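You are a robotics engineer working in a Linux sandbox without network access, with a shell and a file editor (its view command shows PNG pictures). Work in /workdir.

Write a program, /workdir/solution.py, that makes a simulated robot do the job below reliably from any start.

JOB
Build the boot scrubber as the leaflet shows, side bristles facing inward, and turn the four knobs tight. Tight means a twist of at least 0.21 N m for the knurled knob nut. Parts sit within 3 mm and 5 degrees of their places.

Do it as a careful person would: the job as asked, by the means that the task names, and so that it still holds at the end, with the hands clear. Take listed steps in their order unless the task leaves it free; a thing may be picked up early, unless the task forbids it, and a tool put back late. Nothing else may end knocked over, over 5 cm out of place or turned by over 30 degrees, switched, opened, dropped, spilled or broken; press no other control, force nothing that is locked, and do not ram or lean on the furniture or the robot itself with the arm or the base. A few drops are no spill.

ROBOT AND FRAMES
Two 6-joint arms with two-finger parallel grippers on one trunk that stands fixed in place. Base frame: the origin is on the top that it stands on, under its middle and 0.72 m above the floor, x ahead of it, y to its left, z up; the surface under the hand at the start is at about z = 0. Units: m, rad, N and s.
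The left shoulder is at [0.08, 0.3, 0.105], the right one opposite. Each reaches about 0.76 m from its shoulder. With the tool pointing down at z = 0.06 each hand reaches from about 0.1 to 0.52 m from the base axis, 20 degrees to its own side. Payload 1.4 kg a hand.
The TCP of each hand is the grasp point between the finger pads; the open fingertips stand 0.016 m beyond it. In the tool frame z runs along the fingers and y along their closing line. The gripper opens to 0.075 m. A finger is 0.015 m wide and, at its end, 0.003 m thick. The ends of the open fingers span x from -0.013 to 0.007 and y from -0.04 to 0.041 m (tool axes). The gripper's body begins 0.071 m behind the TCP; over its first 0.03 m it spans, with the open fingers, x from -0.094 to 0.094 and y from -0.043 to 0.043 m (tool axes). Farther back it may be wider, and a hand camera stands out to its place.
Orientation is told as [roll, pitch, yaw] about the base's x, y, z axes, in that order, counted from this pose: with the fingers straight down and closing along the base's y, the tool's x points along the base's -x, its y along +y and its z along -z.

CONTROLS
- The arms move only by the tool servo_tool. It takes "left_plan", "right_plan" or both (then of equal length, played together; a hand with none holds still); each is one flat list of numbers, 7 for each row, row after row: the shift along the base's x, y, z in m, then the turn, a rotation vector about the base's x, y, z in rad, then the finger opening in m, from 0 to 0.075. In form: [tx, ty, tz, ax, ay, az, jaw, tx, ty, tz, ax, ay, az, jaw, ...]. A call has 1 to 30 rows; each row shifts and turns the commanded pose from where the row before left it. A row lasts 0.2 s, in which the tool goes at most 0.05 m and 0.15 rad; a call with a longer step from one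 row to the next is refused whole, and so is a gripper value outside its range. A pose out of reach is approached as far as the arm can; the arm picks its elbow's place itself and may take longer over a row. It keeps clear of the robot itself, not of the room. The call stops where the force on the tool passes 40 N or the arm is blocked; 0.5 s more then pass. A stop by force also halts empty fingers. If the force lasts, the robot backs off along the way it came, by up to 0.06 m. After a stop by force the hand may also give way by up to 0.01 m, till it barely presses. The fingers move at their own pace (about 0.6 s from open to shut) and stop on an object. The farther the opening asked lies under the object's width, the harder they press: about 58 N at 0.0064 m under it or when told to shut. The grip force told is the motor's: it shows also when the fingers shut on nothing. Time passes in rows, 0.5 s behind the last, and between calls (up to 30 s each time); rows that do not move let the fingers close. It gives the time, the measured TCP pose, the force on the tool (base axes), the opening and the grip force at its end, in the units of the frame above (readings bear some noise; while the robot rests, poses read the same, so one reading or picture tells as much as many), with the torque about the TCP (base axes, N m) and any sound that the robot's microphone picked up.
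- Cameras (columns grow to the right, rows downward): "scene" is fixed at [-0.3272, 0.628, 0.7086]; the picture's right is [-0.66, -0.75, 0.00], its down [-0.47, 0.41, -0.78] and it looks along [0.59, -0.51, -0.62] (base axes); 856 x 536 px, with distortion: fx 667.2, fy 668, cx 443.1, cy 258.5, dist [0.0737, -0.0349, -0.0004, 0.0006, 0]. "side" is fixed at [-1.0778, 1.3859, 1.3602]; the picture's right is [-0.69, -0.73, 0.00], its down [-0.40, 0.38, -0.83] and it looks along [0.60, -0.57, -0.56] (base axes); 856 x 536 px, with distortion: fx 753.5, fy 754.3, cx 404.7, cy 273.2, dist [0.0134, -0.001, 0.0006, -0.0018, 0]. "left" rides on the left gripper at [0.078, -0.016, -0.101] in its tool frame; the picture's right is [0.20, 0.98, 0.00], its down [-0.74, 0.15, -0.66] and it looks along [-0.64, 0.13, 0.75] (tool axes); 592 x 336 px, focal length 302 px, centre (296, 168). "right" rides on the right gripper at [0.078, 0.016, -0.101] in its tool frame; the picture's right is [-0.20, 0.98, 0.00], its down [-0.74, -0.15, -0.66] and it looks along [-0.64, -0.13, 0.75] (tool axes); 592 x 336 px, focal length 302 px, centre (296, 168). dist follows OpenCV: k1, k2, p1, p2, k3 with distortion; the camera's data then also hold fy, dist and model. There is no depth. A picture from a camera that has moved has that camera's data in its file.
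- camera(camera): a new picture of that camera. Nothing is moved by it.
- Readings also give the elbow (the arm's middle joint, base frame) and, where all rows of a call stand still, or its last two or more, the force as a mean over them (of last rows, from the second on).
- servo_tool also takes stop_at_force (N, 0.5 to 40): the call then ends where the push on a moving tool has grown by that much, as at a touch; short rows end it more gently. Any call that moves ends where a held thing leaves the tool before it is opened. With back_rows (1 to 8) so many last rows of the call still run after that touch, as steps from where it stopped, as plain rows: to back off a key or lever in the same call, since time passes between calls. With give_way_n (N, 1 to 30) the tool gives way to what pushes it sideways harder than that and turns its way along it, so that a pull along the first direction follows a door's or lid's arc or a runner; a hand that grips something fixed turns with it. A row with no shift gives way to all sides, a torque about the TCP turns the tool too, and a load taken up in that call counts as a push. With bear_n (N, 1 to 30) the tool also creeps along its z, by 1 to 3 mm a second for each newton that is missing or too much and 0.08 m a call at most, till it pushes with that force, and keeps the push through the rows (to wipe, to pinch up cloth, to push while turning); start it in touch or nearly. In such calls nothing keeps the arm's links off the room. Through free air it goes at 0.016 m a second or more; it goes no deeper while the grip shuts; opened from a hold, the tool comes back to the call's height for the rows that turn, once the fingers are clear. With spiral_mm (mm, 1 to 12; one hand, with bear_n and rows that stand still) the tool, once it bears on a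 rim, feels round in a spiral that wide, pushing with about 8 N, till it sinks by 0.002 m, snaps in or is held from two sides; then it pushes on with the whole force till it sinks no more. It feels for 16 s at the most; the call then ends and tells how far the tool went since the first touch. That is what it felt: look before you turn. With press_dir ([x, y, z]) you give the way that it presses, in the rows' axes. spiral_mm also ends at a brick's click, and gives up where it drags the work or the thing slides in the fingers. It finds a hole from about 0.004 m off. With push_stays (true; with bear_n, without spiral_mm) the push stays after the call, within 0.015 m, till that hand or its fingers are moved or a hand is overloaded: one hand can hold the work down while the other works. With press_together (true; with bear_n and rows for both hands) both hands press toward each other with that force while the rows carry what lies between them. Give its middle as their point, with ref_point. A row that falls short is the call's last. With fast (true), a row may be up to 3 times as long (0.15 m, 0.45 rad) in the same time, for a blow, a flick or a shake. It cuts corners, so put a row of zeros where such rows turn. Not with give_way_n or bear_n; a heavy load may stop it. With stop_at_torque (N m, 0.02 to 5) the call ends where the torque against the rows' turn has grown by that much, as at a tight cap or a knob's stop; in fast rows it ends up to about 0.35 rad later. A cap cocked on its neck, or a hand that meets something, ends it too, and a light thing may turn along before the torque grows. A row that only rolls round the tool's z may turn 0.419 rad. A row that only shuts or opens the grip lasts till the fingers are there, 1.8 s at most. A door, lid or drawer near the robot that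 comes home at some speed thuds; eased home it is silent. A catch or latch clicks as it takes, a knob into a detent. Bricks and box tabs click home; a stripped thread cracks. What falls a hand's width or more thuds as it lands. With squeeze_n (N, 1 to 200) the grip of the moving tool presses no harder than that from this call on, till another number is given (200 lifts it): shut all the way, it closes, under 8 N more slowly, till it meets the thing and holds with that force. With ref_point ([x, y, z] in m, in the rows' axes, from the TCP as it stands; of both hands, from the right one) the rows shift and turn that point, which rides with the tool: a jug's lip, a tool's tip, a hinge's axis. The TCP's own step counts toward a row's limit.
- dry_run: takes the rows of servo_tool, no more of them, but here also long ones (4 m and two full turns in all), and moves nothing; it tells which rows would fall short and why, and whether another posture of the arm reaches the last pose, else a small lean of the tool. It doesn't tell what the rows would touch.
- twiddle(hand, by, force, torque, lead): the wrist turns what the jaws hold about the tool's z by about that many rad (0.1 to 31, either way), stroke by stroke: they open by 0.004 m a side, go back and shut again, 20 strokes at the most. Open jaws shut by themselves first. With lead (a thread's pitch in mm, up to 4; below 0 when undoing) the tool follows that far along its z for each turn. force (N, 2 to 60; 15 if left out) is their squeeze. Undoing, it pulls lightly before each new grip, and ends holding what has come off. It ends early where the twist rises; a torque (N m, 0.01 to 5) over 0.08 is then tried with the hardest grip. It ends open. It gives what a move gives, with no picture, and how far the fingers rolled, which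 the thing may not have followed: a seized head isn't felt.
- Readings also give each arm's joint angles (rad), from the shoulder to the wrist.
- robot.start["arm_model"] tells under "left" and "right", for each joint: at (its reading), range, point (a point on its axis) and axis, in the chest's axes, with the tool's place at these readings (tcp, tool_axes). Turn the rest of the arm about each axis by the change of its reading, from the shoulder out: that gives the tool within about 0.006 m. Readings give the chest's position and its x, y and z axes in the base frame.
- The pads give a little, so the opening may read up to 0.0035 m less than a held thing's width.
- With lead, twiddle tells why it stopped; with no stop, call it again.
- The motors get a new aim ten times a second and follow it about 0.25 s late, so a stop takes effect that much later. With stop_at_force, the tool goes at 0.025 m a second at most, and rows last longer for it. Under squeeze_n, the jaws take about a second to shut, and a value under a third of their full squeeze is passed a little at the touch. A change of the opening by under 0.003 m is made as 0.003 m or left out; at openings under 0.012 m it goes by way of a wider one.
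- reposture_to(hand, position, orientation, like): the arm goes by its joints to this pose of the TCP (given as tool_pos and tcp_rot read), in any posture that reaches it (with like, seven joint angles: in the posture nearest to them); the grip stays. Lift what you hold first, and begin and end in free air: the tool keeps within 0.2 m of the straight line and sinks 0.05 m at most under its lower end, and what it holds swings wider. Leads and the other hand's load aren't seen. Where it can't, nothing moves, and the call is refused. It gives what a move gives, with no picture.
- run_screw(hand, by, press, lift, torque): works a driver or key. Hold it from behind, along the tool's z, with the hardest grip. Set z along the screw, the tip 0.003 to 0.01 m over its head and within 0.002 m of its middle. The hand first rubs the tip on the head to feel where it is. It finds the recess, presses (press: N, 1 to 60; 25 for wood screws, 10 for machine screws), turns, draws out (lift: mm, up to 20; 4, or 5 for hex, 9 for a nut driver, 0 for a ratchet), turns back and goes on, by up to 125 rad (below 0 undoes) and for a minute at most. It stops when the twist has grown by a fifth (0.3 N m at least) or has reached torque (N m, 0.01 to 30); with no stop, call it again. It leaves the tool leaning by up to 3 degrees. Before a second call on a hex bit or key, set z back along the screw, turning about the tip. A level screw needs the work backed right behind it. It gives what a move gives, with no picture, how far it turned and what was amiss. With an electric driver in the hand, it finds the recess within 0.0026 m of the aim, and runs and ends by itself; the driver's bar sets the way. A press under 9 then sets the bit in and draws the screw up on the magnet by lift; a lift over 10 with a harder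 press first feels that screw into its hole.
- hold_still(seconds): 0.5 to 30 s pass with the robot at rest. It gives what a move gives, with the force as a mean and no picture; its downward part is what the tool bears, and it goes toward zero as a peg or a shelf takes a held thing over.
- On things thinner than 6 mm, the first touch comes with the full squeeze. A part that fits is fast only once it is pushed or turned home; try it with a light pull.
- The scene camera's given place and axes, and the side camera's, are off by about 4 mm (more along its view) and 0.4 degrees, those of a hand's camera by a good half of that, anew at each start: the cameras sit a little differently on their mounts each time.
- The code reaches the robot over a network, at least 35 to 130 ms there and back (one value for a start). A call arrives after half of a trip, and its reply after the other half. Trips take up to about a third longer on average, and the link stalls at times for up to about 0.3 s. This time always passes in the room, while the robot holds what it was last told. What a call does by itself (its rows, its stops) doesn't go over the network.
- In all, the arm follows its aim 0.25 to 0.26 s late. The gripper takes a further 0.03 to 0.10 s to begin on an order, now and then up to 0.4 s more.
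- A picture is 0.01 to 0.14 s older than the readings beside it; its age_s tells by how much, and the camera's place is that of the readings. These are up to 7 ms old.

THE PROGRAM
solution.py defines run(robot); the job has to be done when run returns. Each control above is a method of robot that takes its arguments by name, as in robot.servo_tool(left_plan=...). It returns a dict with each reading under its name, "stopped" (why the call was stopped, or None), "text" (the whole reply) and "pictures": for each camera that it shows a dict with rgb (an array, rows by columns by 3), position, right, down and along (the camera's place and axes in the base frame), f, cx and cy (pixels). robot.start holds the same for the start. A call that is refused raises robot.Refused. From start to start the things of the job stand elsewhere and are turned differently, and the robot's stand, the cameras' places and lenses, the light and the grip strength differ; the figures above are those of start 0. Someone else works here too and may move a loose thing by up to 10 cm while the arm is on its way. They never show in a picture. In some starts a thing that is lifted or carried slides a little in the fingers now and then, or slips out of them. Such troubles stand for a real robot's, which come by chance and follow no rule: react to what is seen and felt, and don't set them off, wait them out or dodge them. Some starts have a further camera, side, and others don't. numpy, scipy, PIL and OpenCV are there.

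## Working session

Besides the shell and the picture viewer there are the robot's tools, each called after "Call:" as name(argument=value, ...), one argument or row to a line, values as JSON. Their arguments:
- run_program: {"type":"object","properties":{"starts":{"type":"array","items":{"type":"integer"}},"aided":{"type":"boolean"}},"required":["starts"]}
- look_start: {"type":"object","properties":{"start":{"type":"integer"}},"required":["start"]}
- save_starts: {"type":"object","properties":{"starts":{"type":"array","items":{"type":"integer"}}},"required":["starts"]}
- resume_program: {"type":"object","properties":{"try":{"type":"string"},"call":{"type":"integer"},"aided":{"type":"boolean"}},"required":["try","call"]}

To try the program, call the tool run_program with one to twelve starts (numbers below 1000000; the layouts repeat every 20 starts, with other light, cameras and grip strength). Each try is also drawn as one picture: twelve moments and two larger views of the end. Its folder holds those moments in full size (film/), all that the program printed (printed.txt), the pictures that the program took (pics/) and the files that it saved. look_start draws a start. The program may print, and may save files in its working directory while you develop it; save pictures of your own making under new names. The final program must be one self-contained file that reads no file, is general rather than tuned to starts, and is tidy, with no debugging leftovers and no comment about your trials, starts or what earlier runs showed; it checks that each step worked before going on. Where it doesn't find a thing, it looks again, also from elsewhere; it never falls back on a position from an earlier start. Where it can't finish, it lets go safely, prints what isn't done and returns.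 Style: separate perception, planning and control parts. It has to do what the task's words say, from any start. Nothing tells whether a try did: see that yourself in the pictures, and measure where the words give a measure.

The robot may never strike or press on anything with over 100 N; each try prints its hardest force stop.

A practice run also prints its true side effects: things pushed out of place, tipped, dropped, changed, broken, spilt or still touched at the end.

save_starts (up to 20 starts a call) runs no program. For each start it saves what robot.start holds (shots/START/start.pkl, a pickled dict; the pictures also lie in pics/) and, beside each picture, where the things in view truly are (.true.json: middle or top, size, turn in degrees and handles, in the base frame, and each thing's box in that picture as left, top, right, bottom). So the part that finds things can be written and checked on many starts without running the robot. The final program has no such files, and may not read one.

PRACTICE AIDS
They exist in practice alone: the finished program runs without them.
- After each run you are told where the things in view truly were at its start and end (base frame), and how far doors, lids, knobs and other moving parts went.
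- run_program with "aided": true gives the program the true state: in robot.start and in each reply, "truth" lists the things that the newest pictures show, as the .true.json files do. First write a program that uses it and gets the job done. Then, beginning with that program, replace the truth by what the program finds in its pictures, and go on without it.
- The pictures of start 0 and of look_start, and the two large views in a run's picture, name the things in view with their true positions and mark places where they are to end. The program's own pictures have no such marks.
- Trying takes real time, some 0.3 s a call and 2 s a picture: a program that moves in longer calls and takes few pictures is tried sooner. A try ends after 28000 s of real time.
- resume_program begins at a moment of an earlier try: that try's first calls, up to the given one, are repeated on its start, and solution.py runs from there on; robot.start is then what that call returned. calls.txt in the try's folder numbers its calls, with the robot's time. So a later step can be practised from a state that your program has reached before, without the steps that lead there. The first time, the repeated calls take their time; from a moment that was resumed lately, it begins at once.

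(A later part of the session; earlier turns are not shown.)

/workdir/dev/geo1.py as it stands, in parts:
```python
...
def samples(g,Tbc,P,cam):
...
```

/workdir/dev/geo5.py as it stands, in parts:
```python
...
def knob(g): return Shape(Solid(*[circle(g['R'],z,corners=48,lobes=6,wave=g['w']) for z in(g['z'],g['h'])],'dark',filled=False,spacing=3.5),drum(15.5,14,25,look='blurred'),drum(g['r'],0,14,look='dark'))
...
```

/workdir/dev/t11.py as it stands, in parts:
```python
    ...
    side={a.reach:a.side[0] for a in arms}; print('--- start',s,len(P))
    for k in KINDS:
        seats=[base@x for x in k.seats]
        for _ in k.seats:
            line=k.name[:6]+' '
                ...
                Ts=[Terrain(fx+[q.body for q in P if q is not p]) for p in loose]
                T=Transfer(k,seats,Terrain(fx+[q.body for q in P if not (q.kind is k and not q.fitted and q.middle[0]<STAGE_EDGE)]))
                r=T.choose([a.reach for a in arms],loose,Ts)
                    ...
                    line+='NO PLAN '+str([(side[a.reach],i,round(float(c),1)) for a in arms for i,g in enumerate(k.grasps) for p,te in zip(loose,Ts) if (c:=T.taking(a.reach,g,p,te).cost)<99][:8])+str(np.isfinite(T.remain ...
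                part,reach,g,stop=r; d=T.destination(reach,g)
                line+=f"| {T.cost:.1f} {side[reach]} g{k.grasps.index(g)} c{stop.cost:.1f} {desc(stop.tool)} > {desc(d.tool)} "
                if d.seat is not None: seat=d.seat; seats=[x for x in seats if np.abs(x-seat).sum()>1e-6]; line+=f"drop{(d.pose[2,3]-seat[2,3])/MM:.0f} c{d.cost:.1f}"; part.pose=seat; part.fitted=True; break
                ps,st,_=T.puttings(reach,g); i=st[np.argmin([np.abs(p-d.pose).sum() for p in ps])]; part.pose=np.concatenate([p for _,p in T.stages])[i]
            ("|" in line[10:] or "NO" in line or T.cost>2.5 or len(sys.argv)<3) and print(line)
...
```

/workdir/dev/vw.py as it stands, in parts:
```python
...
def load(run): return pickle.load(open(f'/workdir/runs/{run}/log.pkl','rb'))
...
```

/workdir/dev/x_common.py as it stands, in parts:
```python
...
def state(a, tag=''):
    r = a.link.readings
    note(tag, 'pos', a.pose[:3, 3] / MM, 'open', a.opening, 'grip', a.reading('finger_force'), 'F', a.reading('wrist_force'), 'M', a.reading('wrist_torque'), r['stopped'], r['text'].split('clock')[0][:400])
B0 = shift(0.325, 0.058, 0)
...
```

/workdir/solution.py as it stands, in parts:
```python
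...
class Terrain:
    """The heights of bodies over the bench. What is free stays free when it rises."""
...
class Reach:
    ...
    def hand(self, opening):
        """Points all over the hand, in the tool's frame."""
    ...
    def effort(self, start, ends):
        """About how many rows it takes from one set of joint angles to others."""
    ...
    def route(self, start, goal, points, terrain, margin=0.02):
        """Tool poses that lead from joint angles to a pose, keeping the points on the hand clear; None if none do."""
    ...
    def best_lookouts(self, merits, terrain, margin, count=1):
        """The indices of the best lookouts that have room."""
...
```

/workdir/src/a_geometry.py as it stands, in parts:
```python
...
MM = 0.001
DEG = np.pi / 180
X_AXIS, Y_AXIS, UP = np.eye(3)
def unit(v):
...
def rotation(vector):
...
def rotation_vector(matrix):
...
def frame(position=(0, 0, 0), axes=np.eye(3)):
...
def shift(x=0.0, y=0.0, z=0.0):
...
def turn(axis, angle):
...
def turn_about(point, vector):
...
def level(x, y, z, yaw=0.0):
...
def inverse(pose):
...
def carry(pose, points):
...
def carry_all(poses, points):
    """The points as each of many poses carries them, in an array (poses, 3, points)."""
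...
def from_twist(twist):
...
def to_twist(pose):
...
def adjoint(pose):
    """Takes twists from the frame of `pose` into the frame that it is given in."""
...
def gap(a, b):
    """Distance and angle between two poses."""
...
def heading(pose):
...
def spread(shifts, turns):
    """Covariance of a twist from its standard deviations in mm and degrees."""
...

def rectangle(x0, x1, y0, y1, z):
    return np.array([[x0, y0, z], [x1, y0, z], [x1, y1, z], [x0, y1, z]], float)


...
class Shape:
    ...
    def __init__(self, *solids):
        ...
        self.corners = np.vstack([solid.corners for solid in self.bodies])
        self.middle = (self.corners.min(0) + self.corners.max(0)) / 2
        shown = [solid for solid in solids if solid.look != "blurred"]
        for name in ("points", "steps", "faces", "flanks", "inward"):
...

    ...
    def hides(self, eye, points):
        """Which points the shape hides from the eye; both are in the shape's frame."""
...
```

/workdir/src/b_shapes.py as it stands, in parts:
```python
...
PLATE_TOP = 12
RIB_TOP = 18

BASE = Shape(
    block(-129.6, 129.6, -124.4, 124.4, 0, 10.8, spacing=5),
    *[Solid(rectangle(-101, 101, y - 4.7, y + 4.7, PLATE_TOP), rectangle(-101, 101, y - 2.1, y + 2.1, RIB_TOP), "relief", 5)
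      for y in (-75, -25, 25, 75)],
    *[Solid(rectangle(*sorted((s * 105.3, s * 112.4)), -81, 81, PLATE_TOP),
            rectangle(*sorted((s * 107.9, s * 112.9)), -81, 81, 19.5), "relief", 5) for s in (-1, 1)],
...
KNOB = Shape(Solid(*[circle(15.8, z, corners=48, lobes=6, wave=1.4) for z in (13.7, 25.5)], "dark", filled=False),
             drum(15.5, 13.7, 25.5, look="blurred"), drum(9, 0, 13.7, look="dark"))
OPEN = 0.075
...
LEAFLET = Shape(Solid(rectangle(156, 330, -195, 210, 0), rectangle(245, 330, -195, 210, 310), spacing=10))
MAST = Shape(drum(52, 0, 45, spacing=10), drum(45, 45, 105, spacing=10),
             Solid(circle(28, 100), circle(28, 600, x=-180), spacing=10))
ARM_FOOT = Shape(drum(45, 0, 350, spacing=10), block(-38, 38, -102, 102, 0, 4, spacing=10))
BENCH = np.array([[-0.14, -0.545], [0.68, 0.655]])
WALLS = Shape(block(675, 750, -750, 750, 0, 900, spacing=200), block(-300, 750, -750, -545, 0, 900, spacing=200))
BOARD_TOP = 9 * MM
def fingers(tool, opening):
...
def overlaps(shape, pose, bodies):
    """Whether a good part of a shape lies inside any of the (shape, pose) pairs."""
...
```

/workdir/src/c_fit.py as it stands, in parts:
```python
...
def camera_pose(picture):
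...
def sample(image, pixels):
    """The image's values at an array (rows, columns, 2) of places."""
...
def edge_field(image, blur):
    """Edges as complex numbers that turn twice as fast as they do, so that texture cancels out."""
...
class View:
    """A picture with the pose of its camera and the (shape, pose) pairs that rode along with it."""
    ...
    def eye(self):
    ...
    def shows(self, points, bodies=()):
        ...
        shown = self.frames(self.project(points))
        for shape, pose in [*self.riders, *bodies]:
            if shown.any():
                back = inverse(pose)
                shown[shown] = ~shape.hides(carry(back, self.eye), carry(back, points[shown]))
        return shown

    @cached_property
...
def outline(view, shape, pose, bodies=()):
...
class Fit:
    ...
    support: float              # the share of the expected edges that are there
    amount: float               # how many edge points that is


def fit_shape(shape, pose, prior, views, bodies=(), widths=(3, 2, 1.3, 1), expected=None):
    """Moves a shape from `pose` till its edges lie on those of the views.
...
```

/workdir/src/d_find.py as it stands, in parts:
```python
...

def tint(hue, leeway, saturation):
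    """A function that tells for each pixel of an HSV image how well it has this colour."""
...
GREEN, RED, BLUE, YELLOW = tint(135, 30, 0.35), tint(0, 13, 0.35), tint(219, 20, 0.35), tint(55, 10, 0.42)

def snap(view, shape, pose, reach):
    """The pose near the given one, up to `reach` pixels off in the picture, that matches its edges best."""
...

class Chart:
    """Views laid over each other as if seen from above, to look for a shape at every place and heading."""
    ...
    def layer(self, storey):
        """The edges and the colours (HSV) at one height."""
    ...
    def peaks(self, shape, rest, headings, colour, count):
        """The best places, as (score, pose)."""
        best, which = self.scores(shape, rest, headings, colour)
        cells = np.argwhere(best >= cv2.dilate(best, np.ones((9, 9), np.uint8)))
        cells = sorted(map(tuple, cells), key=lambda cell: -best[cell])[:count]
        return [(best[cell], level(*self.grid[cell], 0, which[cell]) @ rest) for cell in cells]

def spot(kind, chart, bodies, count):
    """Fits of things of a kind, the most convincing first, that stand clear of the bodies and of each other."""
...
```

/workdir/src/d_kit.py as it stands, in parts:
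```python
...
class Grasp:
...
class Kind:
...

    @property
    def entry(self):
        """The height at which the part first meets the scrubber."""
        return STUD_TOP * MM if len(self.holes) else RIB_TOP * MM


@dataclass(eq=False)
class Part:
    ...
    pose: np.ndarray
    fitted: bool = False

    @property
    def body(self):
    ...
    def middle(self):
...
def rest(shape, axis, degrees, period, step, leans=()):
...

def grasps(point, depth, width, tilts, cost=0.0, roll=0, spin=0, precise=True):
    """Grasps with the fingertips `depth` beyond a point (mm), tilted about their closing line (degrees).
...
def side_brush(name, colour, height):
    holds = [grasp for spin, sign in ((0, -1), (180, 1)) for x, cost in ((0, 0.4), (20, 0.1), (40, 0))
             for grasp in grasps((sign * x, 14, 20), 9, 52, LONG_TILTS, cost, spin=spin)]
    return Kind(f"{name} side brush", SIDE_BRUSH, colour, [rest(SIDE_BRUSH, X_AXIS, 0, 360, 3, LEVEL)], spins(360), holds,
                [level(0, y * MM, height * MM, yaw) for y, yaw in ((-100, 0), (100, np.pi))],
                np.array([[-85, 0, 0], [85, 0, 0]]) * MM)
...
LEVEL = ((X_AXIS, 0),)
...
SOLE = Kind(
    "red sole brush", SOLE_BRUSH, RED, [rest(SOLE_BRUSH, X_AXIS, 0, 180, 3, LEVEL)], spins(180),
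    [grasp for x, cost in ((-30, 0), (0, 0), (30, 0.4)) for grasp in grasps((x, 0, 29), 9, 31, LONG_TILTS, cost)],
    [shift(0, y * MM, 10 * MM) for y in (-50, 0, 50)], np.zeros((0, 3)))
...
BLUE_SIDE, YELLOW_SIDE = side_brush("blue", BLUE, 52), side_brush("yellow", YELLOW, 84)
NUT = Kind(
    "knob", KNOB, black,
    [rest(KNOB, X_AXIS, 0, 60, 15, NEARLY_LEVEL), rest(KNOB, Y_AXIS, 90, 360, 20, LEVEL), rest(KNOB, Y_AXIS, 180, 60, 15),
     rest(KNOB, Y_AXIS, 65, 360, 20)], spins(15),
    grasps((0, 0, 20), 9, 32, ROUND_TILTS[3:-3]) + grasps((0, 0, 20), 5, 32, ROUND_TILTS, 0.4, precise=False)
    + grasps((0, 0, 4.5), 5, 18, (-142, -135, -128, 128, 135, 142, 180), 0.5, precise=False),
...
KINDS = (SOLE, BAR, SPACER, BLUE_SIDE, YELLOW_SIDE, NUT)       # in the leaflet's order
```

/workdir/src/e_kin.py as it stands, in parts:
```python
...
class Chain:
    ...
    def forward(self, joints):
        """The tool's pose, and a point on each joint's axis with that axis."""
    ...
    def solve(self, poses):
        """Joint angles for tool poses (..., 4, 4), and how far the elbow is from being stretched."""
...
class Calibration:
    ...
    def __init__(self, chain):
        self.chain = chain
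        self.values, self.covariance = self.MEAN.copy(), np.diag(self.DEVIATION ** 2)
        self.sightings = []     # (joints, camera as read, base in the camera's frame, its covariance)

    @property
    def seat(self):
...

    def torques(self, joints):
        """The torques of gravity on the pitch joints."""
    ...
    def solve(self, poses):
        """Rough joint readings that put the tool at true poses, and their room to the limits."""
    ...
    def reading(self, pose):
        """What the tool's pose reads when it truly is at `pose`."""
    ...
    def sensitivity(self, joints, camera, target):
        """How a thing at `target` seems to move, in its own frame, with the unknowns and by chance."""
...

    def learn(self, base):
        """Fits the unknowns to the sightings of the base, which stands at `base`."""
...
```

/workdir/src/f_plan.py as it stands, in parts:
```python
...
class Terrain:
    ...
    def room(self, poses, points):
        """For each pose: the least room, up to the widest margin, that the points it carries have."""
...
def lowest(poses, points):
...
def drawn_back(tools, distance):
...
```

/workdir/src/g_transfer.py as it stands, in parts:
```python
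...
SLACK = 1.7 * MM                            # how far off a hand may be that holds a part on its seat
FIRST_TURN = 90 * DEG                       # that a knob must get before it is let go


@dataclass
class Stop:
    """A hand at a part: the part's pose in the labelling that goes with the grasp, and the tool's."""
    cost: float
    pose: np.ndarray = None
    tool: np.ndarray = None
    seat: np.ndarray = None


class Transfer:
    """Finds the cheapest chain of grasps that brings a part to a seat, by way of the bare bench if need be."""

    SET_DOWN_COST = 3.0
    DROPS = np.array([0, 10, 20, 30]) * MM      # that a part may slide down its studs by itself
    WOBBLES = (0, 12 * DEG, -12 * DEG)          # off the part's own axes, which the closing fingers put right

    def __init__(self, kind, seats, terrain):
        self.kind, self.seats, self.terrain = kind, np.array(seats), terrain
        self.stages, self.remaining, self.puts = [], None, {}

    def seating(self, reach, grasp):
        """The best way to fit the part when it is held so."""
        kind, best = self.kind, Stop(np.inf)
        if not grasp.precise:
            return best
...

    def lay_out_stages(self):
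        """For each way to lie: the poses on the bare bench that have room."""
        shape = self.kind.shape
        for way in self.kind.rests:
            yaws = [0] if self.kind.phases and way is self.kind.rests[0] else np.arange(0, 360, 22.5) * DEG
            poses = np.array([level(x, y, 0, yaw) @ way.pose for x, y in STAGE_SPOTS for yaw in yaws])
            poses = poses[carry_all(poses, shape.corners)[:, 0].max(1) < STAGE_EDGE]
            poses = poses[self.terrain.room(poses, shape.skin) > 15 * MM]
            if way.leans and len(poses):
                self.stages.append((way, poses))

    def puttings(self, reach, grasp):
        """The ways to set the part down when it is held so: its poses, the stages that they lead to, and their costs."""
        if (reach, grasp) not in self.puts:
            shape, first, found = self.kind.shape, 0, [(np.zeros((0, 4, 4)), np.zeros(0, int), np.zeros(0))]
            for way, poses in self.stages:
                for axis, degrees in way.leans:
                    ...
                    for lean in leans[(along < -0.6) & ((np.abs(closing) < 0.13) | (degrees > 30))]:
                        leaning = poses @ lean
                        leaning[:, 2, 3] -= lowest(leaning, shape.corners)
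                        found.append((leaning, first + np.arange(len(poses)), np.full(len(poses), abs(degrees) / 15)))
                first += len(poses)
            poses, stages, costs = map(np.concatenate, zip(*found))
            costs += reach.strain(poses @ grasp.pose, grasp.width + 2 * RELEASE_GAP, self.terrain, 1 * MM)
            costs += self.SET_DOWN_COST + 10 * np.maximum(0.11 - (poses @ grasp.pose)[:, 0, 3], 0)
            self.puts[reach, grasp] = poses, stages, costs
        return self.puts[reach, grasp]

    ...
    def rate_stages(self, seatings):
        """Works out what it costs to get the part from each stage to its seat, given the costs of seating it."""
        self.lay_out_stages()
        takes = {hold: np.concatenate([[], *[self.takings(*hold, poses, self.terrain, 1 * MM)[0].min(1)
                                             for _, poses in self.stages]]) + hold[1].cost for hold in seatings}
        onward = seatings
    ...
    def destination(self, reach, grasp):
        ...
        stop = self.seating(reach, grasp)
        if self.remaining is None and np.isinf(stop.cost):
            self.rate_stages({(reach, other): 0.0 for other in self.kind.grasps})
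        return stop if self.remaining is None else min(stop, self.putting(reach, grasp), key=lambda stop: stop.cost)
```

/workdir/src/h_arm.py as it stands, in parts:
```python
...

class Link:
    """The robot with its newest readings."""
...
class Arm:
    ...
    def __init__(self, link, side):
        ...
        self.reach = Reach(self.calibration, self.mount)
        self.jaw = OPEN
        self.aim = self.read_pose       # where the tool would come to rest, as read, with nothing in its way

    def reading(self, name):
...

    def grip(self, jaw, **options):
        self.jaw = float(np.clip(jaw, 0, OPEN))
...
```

```bash
cd /workdir; python - <<'EOF'
p='/workdir/src/g_transfer.py'; s=open(p).read()
s=s.replace("""    def __init__(self, kind, seats, terrain):
        self.kind, self.seats, self.terrain = kind, np.array(seats), terrain
""","""    def __init__(self, kind, seats, terrain, vacant):
        \"\"\"`vacant` are places (x, y) on the boards from which big parts have been taken.\"\"\"
        self.kind, self.seats, self.terrain, self.vacant = kind, np.array(seats), terrain, vacant
""")
old=s[s.index("    def lay_out_stages"):s.index("    def puttings")]
new='''    def lay_out_stages(self):
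        """For each way to lie, on the bench and on the boards: the poses that have room."""
        shape = self.kind.shape
        for way, (spots, floor) in itertools.product(self.kind.rests, ((STAGE_SPOTS, 0), (self.vacant, BOARD_TOP))):
            if way.leans and len(spots):
                yaws = [0] if self.kind.phases and way is self.kind.rests[0] else np.arange(0, 360, 22.5) * DEG
                poses = np.array([level(x, y, floor, yaw) @ way.pose for x, y in spots for yaw in yaws])
                bare = (carry_all(poses, shape.corners)[:, 0].max(1) < STAGE_EDGE) | (floor > 0)
                poses = poses[bare & (self.terrain.room(poses, shape.skin) > 15 * MM)]
                if len(poses):
                    self.stages.append((way, poses, floor))

'''
s=s.replace(old,new)
s=s.replace("for way, poses in self.stages:","for way, poses, floor in self.stages:")
old=s[s.index("                        leaning = poses @ lean"):s.index("            self.puts[reach, grasp] = ")]
new='''                        leaning = poses @ lean
                        leaning[:, 2, 3] += floor - lowest(leaning, shape.corners)
                        tools = leaning @ grasp.pose
                        costs = reach.strain(tools, grasp.width + 2 * RELEASE_GAP, self.terrain, floor + 1 * MM)
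                        costs += abs(degrees) / 15 + 10 * np.maximum(0.11 - tools[:, 0, 3], 0)
                        costs[reach.calibration.solve(drawn_back(tools, 0.045))[1] < 0.04] = np.inf
                        found.append((leaning, first + np.arange(len(poses)), costs + self.SET_DOWN_COST))
                first += len(poses)
'''
s=s.replace(old,new).replace("self.puts[reach, grasp] = poses, stages, costs\n","self.puts[reach, grasp] = [np.concatenate(column) for column in zip(*found)]\n")
s=s.replace("""self.takings(*hold, poses, self.terrain, 1 * MM)[0].min(1)
                                             for _, poses in self.stages]""","""self.takings(*hold, poses, self.terrain, floor + 1 * MM)[0].min(1)
                                             for _, poses, floor in self.stages]""")
open(p,'w').write(s)
p='/workdir/src/d_kit.py'; s=open(p).read()
s=s.replace("rest(KNOB, Y_AXIS, 90, 360, 20, LEVEL)","rest(KNOB, Y_AXIS, 90, 360, 20, (*LEVEL, (Y_AXIS, 15), (Y_AXIS, -15)))")
s=s.replace("""cost, spin=spin)]
    return Kind(f""","""cost, spin=spin)]
    holds += [grasp for spin in (0, 180) for grasp in grasps((0, 14, 22), 6, 52, (0, 12, 25), 0.7, spin=spin)]
    return Kind(f""")
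open(p,'w').write(s)
p='/workdir/dev/t11.py'; s=open(p).read()
s=s.replace("q.middle[0]<STAGE_EDGE)]))","q.middle[0]<STAGE_EDGE)]),vac)").replace("    for k in KINDS:\n","    vac=[]\n    for k in KINDS:\n")
s=s.replace("part,reach,g,stop=r;","part,reach,g,stop=r; vac+=[part.middle[:2]]*int(k in (SOLE,BLUE_SIDE) and leg==0);").replace("for _,p in T.stages","for _,p,_ in T.stages")
open(p,'w').write(s)
EOF
cd dev; (python t11.py 1 4 > /tmp/a.txt &  python t11.py 15 8 > /tmp/b.txt; wait); cat /tmp/a.txt /tmp/b.txt | cut -c1-250
```

```text
--- start 1 17
yellow | 3.6 r g36 c0.0 (241,-284,36) tilt12 > (81,-110,27) tilt12 | 0.2 r g18 c0.1 (6,-141,26) tilt22 > (282,-28,110) tilt22 drop0 c0.1
yellow | 3.6 r g38 c0.1 (283,-424,32) tilt12 > (251,-175,36) tilt12 | 0.5 l g39 c0.5 (250,-174,35) tilt22 > (282,144,110) tilt22 drop0 c0.0
knob | 8.8 r g29 c1.1 (454,-455,30) tilt38 > (120,-15,29) tilt37 | 3.7 l g0 c0.4 (120,12,20) tilt45 > (276,372,34) tilt45 | 0.3 l g6 c0.1 (278,371,35) tilt25 > (407,157,155) tilt25 drop12 c0.1
cpu 30.1
--- start 4 17
sleeve | 6.4 l g18 c0.8 (507,477,25) tilt15 > (276,299,35) tilt15 | 2.6 l g16 c0.7 (277,308,29) tilt38 > (401,-44,67) tilt52 drop20 c1.9
yellow | 3.6 r g36 c0.0 (241,-284,36) tilt12 > (81,-110,27) tilt12 | 0.2 r g18 c0.1 (6,-141,26) tilt22 > (282,-28,110) tilt22 drop0 c0.1
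yellow | 5.7 r g45 c2.2 (212,-470,32) tilt12 > (280,-204,41) tilt0 | 0.5 l g39 c0.5 (250,-174,35) tilt22 > (282,144,110) tilt22 drop0 c0.0
knob | 3.8 r g1 c0.4 (431,-486,26) tilt36 > (123,-83,26) tilt36 | 0.3 l g6 c0.2 (120,-77,26) tilt25 > (407,157,155) tilt25 drop12 c0.1
cpu 28.4
--- start 15 17
scrape | 9.3 l g21 c1.8 (217,552,32) tilt23 > (251,380,31) tilt48 | 1.7 l g4 c0.1 (230,327,35) tilt22 > (410,111,61) tilt22 drop10 c1.6
sleeve | 6.4 l g18 c0.7 (501,462,25) tilt15 > (264,294,35) tilt15 | 2.6 l g16 c0.7 (265,303,29) tilt38 > (401,-44,67) tilt52 drop20 c1.9
yellow | 3.6 r g36 c0.0 (235,-290,36) tilt12 > (233,-129,36) tilt12 | 0.5 l g39 c0.5 (229,-129,35) tilt22 > (282,144,110) tilt22 drop0 c0.0
yellow | 3.5 r g28 c0.3 (199,-458,29) tilt25 > (273,-192,35) tilt25 | 0.2 r g18 c0.1 (273,-252,35) tilt22 > (282,-28,110) tilt22 drop0 c0.1
knob | 3.9 r g7 c0.6 (434,-113,35) tilt36 > (121,76,26) tilt36 | 0.3 l g6 c0.1 (118,82,26) tilt25 > (407,157,155) tilt25 drop12 c0.1
cpu 28.7
--- start 8 17
sleeve | 6.8 l g19 c1.1 (508,511,26) tilt30 > (276,299,37) tilt15 | 2.6 l g16 c0.7 (277,308,29) tilt38 > (401,-44,67) tilt52 drop20 c1.9
yellow | 3.7 r g37 c0.0 (240,-284,36) tilt0 > (85,-125,27) tilt0 | 0.4 l g39 c0.3 (88,-125,26) tilt22 > (282,144,110) tilt22 drop0 c0.0
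knob | 7.7 r g23 c0.9 (436,-419,27) tilt0 > (120,7,27) tilt0 | 3.7 l g0 c0.4 (120,12,20) tilt45 > (276,372,34) tilt45 | 0.3 l g6 c0.1 (278,371,35) tilt25 > (407,157,155) tilt25 drop12 c0.1
cpu 37.5
```

```bash
cd /workdir; python - <<'EOF'
p='/workdir/src/d_find.py'; s=open(p).read()
s=s[:s.index("def spot(")]
s+='''def settled(kind, pose):
    """A fitted pose of a loose part, put straight onto the bench or a board where it is near to that."""
    middle = carry(pose, kind.shape.middle)
    if kind.phases and abs(pose[2, 2]) < 0.9:
        pose = pose @ turn(UP, np.arctan2(-pose[2, 1], -pose[2, 0]))
    for symmetry, way in itertools.product(kind.symmetries, kind.rests[:2]):
        up = (pose @ symmetry)[:3, :3] @ way.pose[2, :3]
        if up[2] > np.cos((9 if kind.phases else 1.5) * DEG):
            pose = turn_about(middle, np.cross(up, UP)) @ pose
            height = carry(pose, kind.shape.corners)[:, 2].min()
            floor = BOARD_TOP * (height > BOARD_TOP / 2)
            return shift(z=floor - height) @ pose if abs(floor - height) < 5 * MM else pose
    return pose


def spot(kind, chart, bodies, count):
    """Fits of parts of a kind that stand clear of the bodies and of each other, the most convincing first."""
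    fits, found = [], []
    for way in kind.rests:
        if not kind.phases and sum(fit.merit > SURE for fit in found) >= count:
            break
        candidates = [peak for floor in (0, BOARD_TOP)
                      for peak in chart.peaks(kind.shape, shift(z=floor) @ way.pose, way.headings, kind.colour, 4 * count + 8)]
        tried = []
        for score, pose in sorted(candidates, key=lambda pair: -pair[0]):
            if score < 0.8 * LIKELY or len(tried) >= 2 * count + 4:
                break
            if not overlaps(kind.shape, pose, bodies) and sum(overlaps(kind.shape, pose, [body]) for body in tried) < 2:
                tried.append((kind.shape, pose))
                fit = fit_shape(kind.shape, pose, spread(4, 6), chart.views, bodies, widths=(4, 3, 2, 1.5, 1.3))
                sunk = -carry(fit.pose, kind.shape.corners)[:, 2].min() > 6 * MM
                fit.merit = 0 if sunk else score * fit.support
                fits.append(fit)
        found = []
        for fit in sorted(fits, key=lambda fit: -fit.merit):
            if not overlaps(kind.shape, fit.pose, [*bodies, *[(kind.shape, other.pose) for other in found]]):
                found.append(fit)
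    return [fit for fit in found if fit.merit > LIKELY]


def locate(kind, pose, prior, views, bodies, tries=8):
    """The best fit of a part near a pose. It is tried from further starts till it is convincing."""
    starts = np.random.default_rng(0).multivariate_normal(np.zeros(6), 2 * prior, tries) * (np.arange(tries) > 0)[:, None]
    best = Fit(pose, np.zeros((6, 6)), 0.0, 0.0)
    for start in starts:
        for phase in kind.phases or [0]:
            spin = turn(UP, phase)
            doubt = adjoint(spin).T @ prior @ adjoint(spin) + spread(0, (0, 0, 20 * (len(kind.phases) > 1)))
            fit = fit_shape(kind.shape, pose @ from_twist(start) @ spin, doubt, views, bodies, (6, 4, 3, 2, 1.3, 1), pose @ spin)
            best = max(best, fit, key=lambda fit: fit.support * fit.amount)
        if best.support > 0.7:
            break
    if kind.phases:
        best.pose = frame(best.pose[:3, 3], rotation(np.cross(pose[:3, 2], best.pose[:3, 2])) @ pose[:3, :3])
    return best


'''
s=s.replace('''def tint(hue''','''LIKELY, SURE = 0.13, 0.3        # merits of a find


def tint(hue''',1)
old=s[s.index("def snap("):s.index("class Chart")]
new='''def snap(view, shape, pose, reach, count):
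    """Poses up to `reach` pixels off the given one in the picture that match its edges best."""
    line = outline(view, shape, pose)
    if len(line.points) < 10:
        return []
    edges = edge_field(view.image, 1.5) * view.clear
    steps = np.arange(-reach, reach + 1, 3)
    shifts = np.stack(np.meshgrid(steps, steps), -1).reshape(-1, 1, 2)
    rolls, scores = [rotation(UP * angle) for angle in np.arange(-8, 9, 2) * DEG], []
    for roll in rolls:
        pixels = (line.pixels - view.centre) @ roll[:2, :2].T + view.centre + shifts
        wanted = line.weights * (line.normals @ roll[:2, :2].T @ [1, 1j]) ** 2
        scores.append(sample(edges.real, pixels) @ wanted.real + sample(edges.imag, pixels) @ wanted.imag)
    best, poses = np.max(scores, 0), []
    for _ in range(count):
        index = best.argmax()
        right, down = shifts[index, 0] / view.focal * 0.9
        motion = rotation([-down, right, 0]) @ rolls[np.argmax(scores, 0)[index]]
        poses.append(view.pose @ frame(axes=motion) @ inverse(view.pose) @ pose)
        best[np.abs(shifts - shifts[index]).max((1, 2)) < 13] = -np.inf
    return poses


'''
s=s.replace(old,new)
s=s.replace('''        """The best places, as (score, pose)."""
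''','''        """The best places, as (score, pose)."""
        if colour(self.layer(5)[1]).sum() < 20:
            return []
''')
open(p,'w').write(s)
p='/workdir/src/c_fit.py'; s=open(p).read()
s=s.replace("    amount: float               # how many edge points that is\n","    amount: float               # how many edge points that is\n    merit: float = 0.0          # of a find in a search\n")
s=s.replace('''        for shape, pose in [*self.riders, *bodies]:
            if shown.any():
                back = inverse(pose)
                shown[shown] = ~shape.hides(carry(back, self.eye), carry(back, points[shown]))
        return shown
''','''        rays = points[shown] - self.eye
        low, high = (self.eye + pick(rays, 0, initial=0) for pick in (np.min, np.max))
        for shape, pose in [*self.riders, *bodies]:
            corners = carry(pose, shape.box)
            if shown.any() and (corners.min(0) < high).all() and (corners.max(0) > low).all():
                back = inverse(pose)
                shown[shown] = ~shape.hides(carry(back, self.eye), carry(back, points[shown]))
        return shown
''')
open(p,'w').write(s)
p='/workdir/src/a_geometry.py'; s=open(p).read()
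s=s.replace("        self.middle = (self.corners.min(0) + self.corners.max(0)) / 2\n","        self.box = np.array(list(itertools.product(*zip(self.corners.min(0), self.corners.max(0)))))\n        self.middle = self.box.mean(0)\n")
s=s.replace('''def rectangle(''','''def spread_about(centre, pose, shifts, turns):
    """The same for a thing at `pose`, with the deviations given about and along the frame `centre`."""
    change = adjoint(inverse(pose) @ centre)
    return change @ spread(shifts, turns) @ change.T


def rectangle(''')
open(p,'w').write(s)
p='/workdir/src/e_kin.py'; s=open(p).read()
s=s.replace('''    def learn(self, base):''','''    def record(self, joints, camera, fit):
        """Keeps a fit of the base to a view that was thought to be taken from `camera`."""
        read = inverse(self.correction(joints)) @ camera @ inverse(from_twist(self.values[15:]))
        self.sightings.append((joints, read, inverse(camera) @ fit.pose, np.linalg.inv(fit.information + np.eye(6))))

    def lesson(self, joints, camera, base):
        """How much a view of the base from this camera would tell about the unknowns."""
        slopes, chance = self.sensitivity(joints, camera, base)
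        noise = chance + spread(0.3, 0.08)
        return np.linalg.slogdet(slopes @ self.covariance @ slopes.T + noise)[1] - np.linalg.slogdet(noise)[1]

    def learn(self, base):''')
open(p,'w').write(s)
p='/workdir/src/g_transfer.py'; s=open(p).read()
s+='''@dataclass
class Stroke:
    """A clockwise turn of a knob by a hand that goes round with it."""
    reach: Reach
    grasp: Grasp
    first: float        # the knob's heading at the start
    angle: float


def longest_stroke(reaches, seat, terrain):
    """The best way to turn the knob above a seat."""
    step, best, merit = 7.5 * DEG, None, 0.0
    yaws = -np.arange(48) * step
    for reach, grasp in itertools.product(reaches, [grasp for grasp in NUT.grasps if grasp.precise]):
        tools = np.array([level(*seat[:3, 3], yaw) for yaw in yaws]) @ grasp.pose
        able = np.max([reach.strain(shift(z=z) @ tools, KNOB_OPENING, terrain, slack=SLACK) for z in (0, 0.014)], 0) < 1.2
        for first in np.flatnonzero(able & ~np.roll(able, 1)):
            angle = (np.argmin(np.roll(able, -first)) - 1) * step
            if angle / (1 + 1.5 * grasp.cost) > merit:
                best, merit = Stroke(reach, grasp, yaws[first], angle), angle / (1 + 1.5 * grasp.cost)
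    return best


'''
s=s.replace("FIRST_TURN =","KNOB_OPENING = 0.044\nFIRST_TURN =")
open(p,'w').write(s)

p='/workdir/src/h_arm.py'; s=open(p).read()
s=s.replace('''class Link:''','''class Setback(Exception):
    """A step didn't work, but may when it is tried anew."""


class Failure(Exception):
    """The job can't be finished."""


class Link:''')
s=s.replace('''        self.jaw = OPEN
''','''        self.jaw = OPEN
        self.load, self.held = None, None       # the part in the fingers, and its pose in the tool's frame
''')
s=s.replace('''    def grip(self''','''    def go(self, *poses, **options):
        """A move that nothing should stop."""
        stop = self.move(*poses, **options)
        if stop:
            raise Setback(f"the {self.side} arm was stopped: {stop}")

    def travel(self, goal, terrain, margin=0.02):
        points = self.reach.hand(max(self.jaw, self.opening))
        if self.load:
            points = np.vstack([points, carry(self.held, self.load.kind.shape.skin)])
        path = self.reach.route(self.joints, goal, points, terrain, margin)
        note('travel', self.side, goal[:3, 3] / MM, path and len(path))  #DBG
        if path is None:
            raise Setback(f"the {self.side} arm has no free way")
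        self.go(*path)

    def settle(self, goal, **options):
        """Goes to a pose in free air, and makes good what the joints' friction leaves."""
        for _ in range(3):
            self.go(goal, **options)
            distance, angle = gap(self.pose, goal)
            if distance < 1 * MM and angle < 0.6 * DEG or distance > 6 * MM:
                break

    def grip(self''')
open(p,'w').write(s)
EOF
cat > src/i_scout.py <<'EOF'
# =============================================================================
# Control: keeping track of the things on the bench
# =============================================================================

class Scene:
    """What is known of the things on the bench."""

    def __init__(self, feet):
        self.fixtures = [(MAST, np.eye(4)), (WALLS, np.eye(4)), *[(ARM_FOOT, shift(*foot[:2])) for foot in feet]]
        self.base, self.leaflet = None, None
        self.parts, self.vacant, self.phantoms = [], [], []

    def bodies(self, *without):
        standing = [(BASE, self.base), (LEAFLET, self.leaflet)] if self.base is not None else []
        return self.fixtures + standing + [part.body for part in self.parts if part not in without]

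    def terrain(self, *without):
        return Terrain(self.bodies(*without))

    def loose(self, kind):
        return [part for part in self.parts if part.kind is kind and not part.fitted]

    def open_seats(self, kind):
        taken = [part.middle for part in self.parts if part.kind is kind and part.fitted]
        seats = [self.base @ seat for seat in kind.seats]
        return [seat for seat in seats if all(np.linalg.norm(carry(seat, kind.shape.middle) - at) > 0.02 for at in taken)]

    def missing(self):
        counts = {kind: len(kind.seats) - sum(part.kind is kind for part in self.parts) for kind in KINDS}
        return {kind: count for kind, count in counts.items() if count > 0}


class Scout:
    """Finds the base and the parts, and lets one arm at a time work."""

    SIGHTINGS = 8
    PARKING_ANGLE = 0.45

    def __init__(self, link, arms):
        self.link, self.arms = link, arms
        self.scene = Scene([arm.calibration.chain.foot for arm in arms])
        self.parked = set()
        self.samples = {arm: arm.look() for arm in arms}
        x, y = np.meshgrid(*[np.arange(low + 0.03, high - 0.03, 0.025) for low, high in BENCH.T])
        self.grid = np.c_[x.ravel(), y.ravel(), np.full(x.size, 0.02)]
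        self.interest = np.zeros(len(self.grid))    # in each point of the grid

    def park(self, arm):
        if arm not in self.parked:
            foot = arm.calibration.chain.foot
            pose = turn_about(foot, UP * np.sign(foot[1]) * self.PARKING_ANGLE) @ arm.calibration.tool(arm.reach.high)
            arm.travel(pose, self.scene.terrain())
            self.parked.add(arm)

    def use(self, arm):
        for other in self.arms:
            if other is not arm:
                self.park(other)
        self.parked.discard(arm)
        return arm

    def visit(self, arm, lookout, terrain):
        """The view from a lookout with the fingers open, or None if the arm doesn't get there."""
        arm.jaw = OPEN
        try:
            self.use(arm).travel(arm.reach.lookouts[lookout], terrain, 0.028)
        except Setback as setback:
            print(setback)
            return None
        return arm.look()

    # ---- the base

    def guess_base(self):
        """Poses that the base may have, as the scene camera shows it."""
        picture = self.link.picture("scene")
        chart = Chart([View(picture, camera_pose(picture))], np.array([[0, -0.35], [0.62, 0.45]]))
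        return [pose for _, pose in chart.peaks(BASE, np.eye(4), np.arange(-90, 90, 3) * DEG, GREEN, 3)]

    def calibrate(self, arm):
        """Looks at the base from all round to learn the arm's errors, and tells whether that worked."""
        calibration, reach, base = arm.calibration, arm.reach, self.scene.base
        terrain, joints = self.scene.terrain(), calibration.solve(reach.lookouts)[0]
        shares = np.minimum(reach.sights(carry(base, BASE.points[::12]), self.samples[arm]).mean(1), 0.45)
        misses = 0
        while len(calibration.sightings) < self.SIGHTINGS and misses < 4 + len(calibration.sightings):
            early = len(calibration.sightings) < 2
            merits = shares + 0.2 * reach.random.random(len(shares)) - early * (reach.lookouts[:, 2, 3] < 0.19)
            lookout = max(reach.best_lookouts(merits, terrain, 0.03, 60), key=lambda i: (
                calibration.lesson(joints[i], reach.lookouts[i] @ arm.mount, base) - 0.06 * reach.effort(arm.joints, joints[i])))
            view = self.visit(arm, lookout, terrain)
            fit = view and self.sight_base(view, calibration.doubt(arm.joints, view.pose, base), 75 if early else 45)
            note('sight', arm.side, fit and (round(fit.support, 2), round(fit.amount), to_twist(inverse(base) @ fit.pose) / SC))  #DBG
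            if fit and fit.support > 0.73 and fit.amount > 100:
                calibration.record(arm.joints, view.pose, fit)
                calibration.learn(base)
            else:
                misses += 1
                shares[lookout] = -1
        return len(calibration.sightings) >= self.SIGHTINGS - 2

    def sight_base(self, view, doubt, reach):
        base = self.scene.base
        fits = [fit_shape(BASE, start, doubt + spread(2, 0.5), [view], widths=(6, 4, 3, 2, 1.3, 1, 1), expected=base)
                for start in [base, *snap(view, BASE, base, reach, 3)]]
        return max(fits, key=lambda fit: fit.support)

    def find_base(self):
        """Finds the base, and calibrates the arms against it."""
        scene = self.scene
        for arm in self.arms:
            arm.go(shift(z=0.05) @ turn_about(arm.pose[:3, 3], -0.3 * Y_AXIS) @ arm.pose)
            self.park(arm)
        for guess in itertools.chain.from_iterable(self.guess_base() for _ in range(2)):
            note('guess', guess[:3, 3] / MM, heading(guess) / DEG)  #DBG
            scene.base = scene.leaflet = guess
            if all(self.calibrate(arm) for arm in self.arms):
                break
            for arm in self.arms:
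                arm.calibration.forget()
        else:
            raise Failure("the scrubber's base wasn't found")
        calibrations = [arm.calibration for arm in self.arms]
        read = np.mean([calibration.chain.foot for calibration in calibrations], 0) * [1, 1, 0]
        true = np.mean([carry(calibration.seat, calibration.chain.foot) for calibration in calibrations], 0)
        stand = level(*true[:2], 0, np.mean([calibration.yaw for calibration in calibrations])) @ frame(-read)
        scene.base = scene.leaflet = inverse(stand) @ scene.base
        for calibration in calibrations:
            calibration.learn(scene.base)
            note('cal', calibration.values / np.r_[[DEG] * 9, SC, SC])  #DBG
        note('base', scene.base[:3, 3] / MM, heading(scene.base) / DEG)  #DBG
        aside = np.abs(carry(inverse(scene.base), self.grid)[:, 1]) > 0.12
        self.interest = 1.0 * (aside & (self.grid[:, 0] > 0.1) & (self.grid[:, 0] < 0.57))

    def base_in(self, arm, view, *without):
        """The motion that takes what a view shows to where it truly is, as told by the base in that view."""
        base = self.scene.base
        doubt = 4 * arm.calibration.sensitivity(arm.joints, view.pose, base)[1] + spread(1, 0.12)
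        bodies = [part.body for part in self.scene.parts if part not in without]
        fit = fit_shape(BASE, base, doubt, [view], bodies, widths=(4, 3, 2, 1.3, 1, 1))
        note('   base', round(fit.support, 2), round(fit.amount), to_twist(inverse(base) @ fit.pose) / SC)  #DBG
        return base @ inverse(fit.pose) if fit.support > 0.45 else np.eye(4)

    # ---- loose parts

    def sweep(self, arm, mine):
        """Views that between them show what is of interest among some points of the grid."""
        reach, terrain, views = arm.reach, self.scene.terrain(), []
        sights, joints = reach.sights(self.grid[mine], self.samples[arm]), arm.calibration.solve(reach.lookouts)[0]
        for _ in range(int(np.clip(self.interest[mine].sum() / 40, 3, 8))):
            gains = sights @ self.interest[mine] * (1 - 0.008 * reach.effort(arm.joints, joints))
            lookout = reach.best_lookouts(gains * reach.random.uniform(0.95, 1, len(gains)), terrain, 0.03)[0]
            view = self.visit(arm, lookout, terrain)
            self.interest[mine] *= 1 - 0.6 * sights[lookout]
            views += [view] if view else []
        return views

    def search(self):
        """Looks for the missing parts wherever there is interest."""
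        scene, finds = self.scene, []
        distances = [np.linalg.norm(self.grid - arm.calibration.chain.foot, axis=1) for arm in self.arms]
        fixed = Terrain([*scene.fixtures, (LEAFLET, scene.leaflet)]).room(np.array([*map(frame, self.grid)]), np.zeros((1, 3))) <= 0
        self.interest[fixed | (np.min(distances, 0) > 0.6) | (np.min(distances, 0) < 0.07)] = 0
        for arm, distance in sorted(zip(self.arms, distances), key=lambda pair: pair[0] in self.parked):
            mine = (distance == np.min(distances, 0)) & (self.interest > 0.2)
            views = self.sweep(arm, mine) if self.interest[mine].sum() > 12 else []
            if views:
                area = np.array([self.grid[mine].min(0) - 0.07, self.grid[mine].max(0) + 0.07])[:, :2]
                chart = Chart(views, area)
                solid = [body for body in scene.bodies() if body[0] is not BASE] + [(BASE, scene.base)]
                for kind, count in scene.missing().items():
                    fits = spot(kind, chart, solid, count)
                    solid += [(kind.shape, fit.pose) for fit in fits[:count] if fit.merit > SURE]
                    finds += [(fit.merit / (1 + overlaps(kind.shape, fit.pose, scene.phantoms)), kind, fit) for fit in fits]
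        for merit, kind, fit in sorted(finds, key=lambda find: -find[0]):
            wanted = kind in scene.missing() and merit > LIKELY and not overlaps(kind.shape, fit.pose, scene.bodies())
            if wanted:
                scene.parts.append(Part(kind, settled(kind, fit.pose)))
            note('find' if wanted else 'skip', kind.name, round(merit, 2), round(fit.support, 2), describe(Part(kind, fit.pose)))  #DBG

    def find_missing(self, rounds):
        """Searches till no part is missing, from the second round on all over the bench."""
        for attempt in range(rounds):
            if self.scene.missing():
                self.interest += 0.5 * (attempt > 0 or self.interest.max() < 0.5)
                self.search()
        self.interest *= 0.3

    def lose(self, part):
        """Forgets a part that isn't where it was thought to be, and raises the interest around there."""
        self.scene.parts.remove(part)
        self.interest += np.clip(2 - np.linalg.norm((self.grid - part.middle)[:, :2], axis=1) / (0.08 + part.kind.shape.box.max() / 2), 0, 1)

    def confirm(self, arm, part, view):
        """Fits a loose part anew to a view, and tells whether it is there."""
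        prior = spread_about(frame(part.middle), part.pose, (4, 4, 2.5), (2, 2, 4))
        fit = locate(part.kind, part.pose, prior, [view], self.scene.bodies(part))
        note('confirm', part.kind.name, round(fit.support, 2), round(fit.amount), (carry(fit.pose, part.kind.shape.middle) - part.middle) / MM, rotation_vector(fit.pose[:3, :3] @ part.pose[:3, :3].T) / DEG)  #DBG
        if fit.support > 0.45:
            part.pose = fit.pose
        return fit.support > 0.45

    def check_around(self, arm, target):
        """Makes sure that the part under the hand and its neighbours are still where they were."""
        view, gone = arm.look(), []
        for part in list(self.scene.parts):
            shown = outline(view, part.kind.shape, part.pose, self.scene.bodies(part)).weights.sum()
            near = part.kind.shape.distance(carry(inverse(part.pose), target.middle[None]))[0] < 0.08
            if (part is target or near and not part.fitted and shown > 30) and not self.confirm(arm, part, view):
                self.lose(part)
                gone.append(part.kind.name)
        if gone:
            raise Setback(f"not where it was seen: {', '.join(gone)}")


EOF
cat > src/j_build.py <<'EOF'
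# =============================================================================
# Control: the job
# =============================================================================

class Builder:
    """Takes the parts and fits them, checking each step."""

    ATTEMPTS = 12           # legs and setbacks for one seat
    GRIP = 50               # N
    CLEARANCE = 3.5 * MM    # under a part while it is lined up
    PECK = 10 * MM
    PECK_OFFSETS = [(0, 0), (0, 0), *[(r * np.cos(a), r * np.sin(a)) for r in (1.3, 2.4) for a in np.arange(6) * 2.094 + (np.arange(6) > 2) * 1.047]]

    def __init__(self, robot):
        self.link = Link(robot)
        self.arms = [Arm(self.link, side) for side in ("left", "right")]
        self.scout = Scout(self.link, self.arms)
        self.scene = self.scout.scene
        self.tight = []     # the knobs that are

    def arm_of(self, reach):
        return self.scout.use(next(arm for arm in self.arms if arm.reach is reach))

    # ---- a part in the hand

    def pick(self, arm, part, grasp, stop):
        part.pose = stop.pose
        hold, planned = inverse(stop.pose) @ stop.tool, part.middle
        arm.jaw = min(grasp.width + 2 * TAKE_GAP, OPEN)
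        arm.travel(arm.reach.hover(stop.tool, 0.04, 0.07), self.scene.terrain())
        self.scout.check_around(arm, part)
        arm.go(drawn_back(part.pose @ hold, 0.024))
        self.scout.check_around(arm, part)
        tool = part.pose @ hold
        if np.linalg.norm(part.middle - planned) > 0.012 or arm.calibration.solve(tool)[1] < 0:
            part.pose = settled(part.kind, part.pose)
            raise Setback(f"the {part.kind.name} has moved")
        arm.go(drawn_back(tool, 0.02), tool, step=0.012, touching=True)
        note('down', to_twist(inverse(tool) @ arm.pose) / SC)  #DBG
        if gap(arm.pose, tool)[0] > 5 * MM:
            raise Setback(f"the fingers didn't get round the {part.kind.name}")
        arm.grip(0, squeeze_n=self.GRIP)
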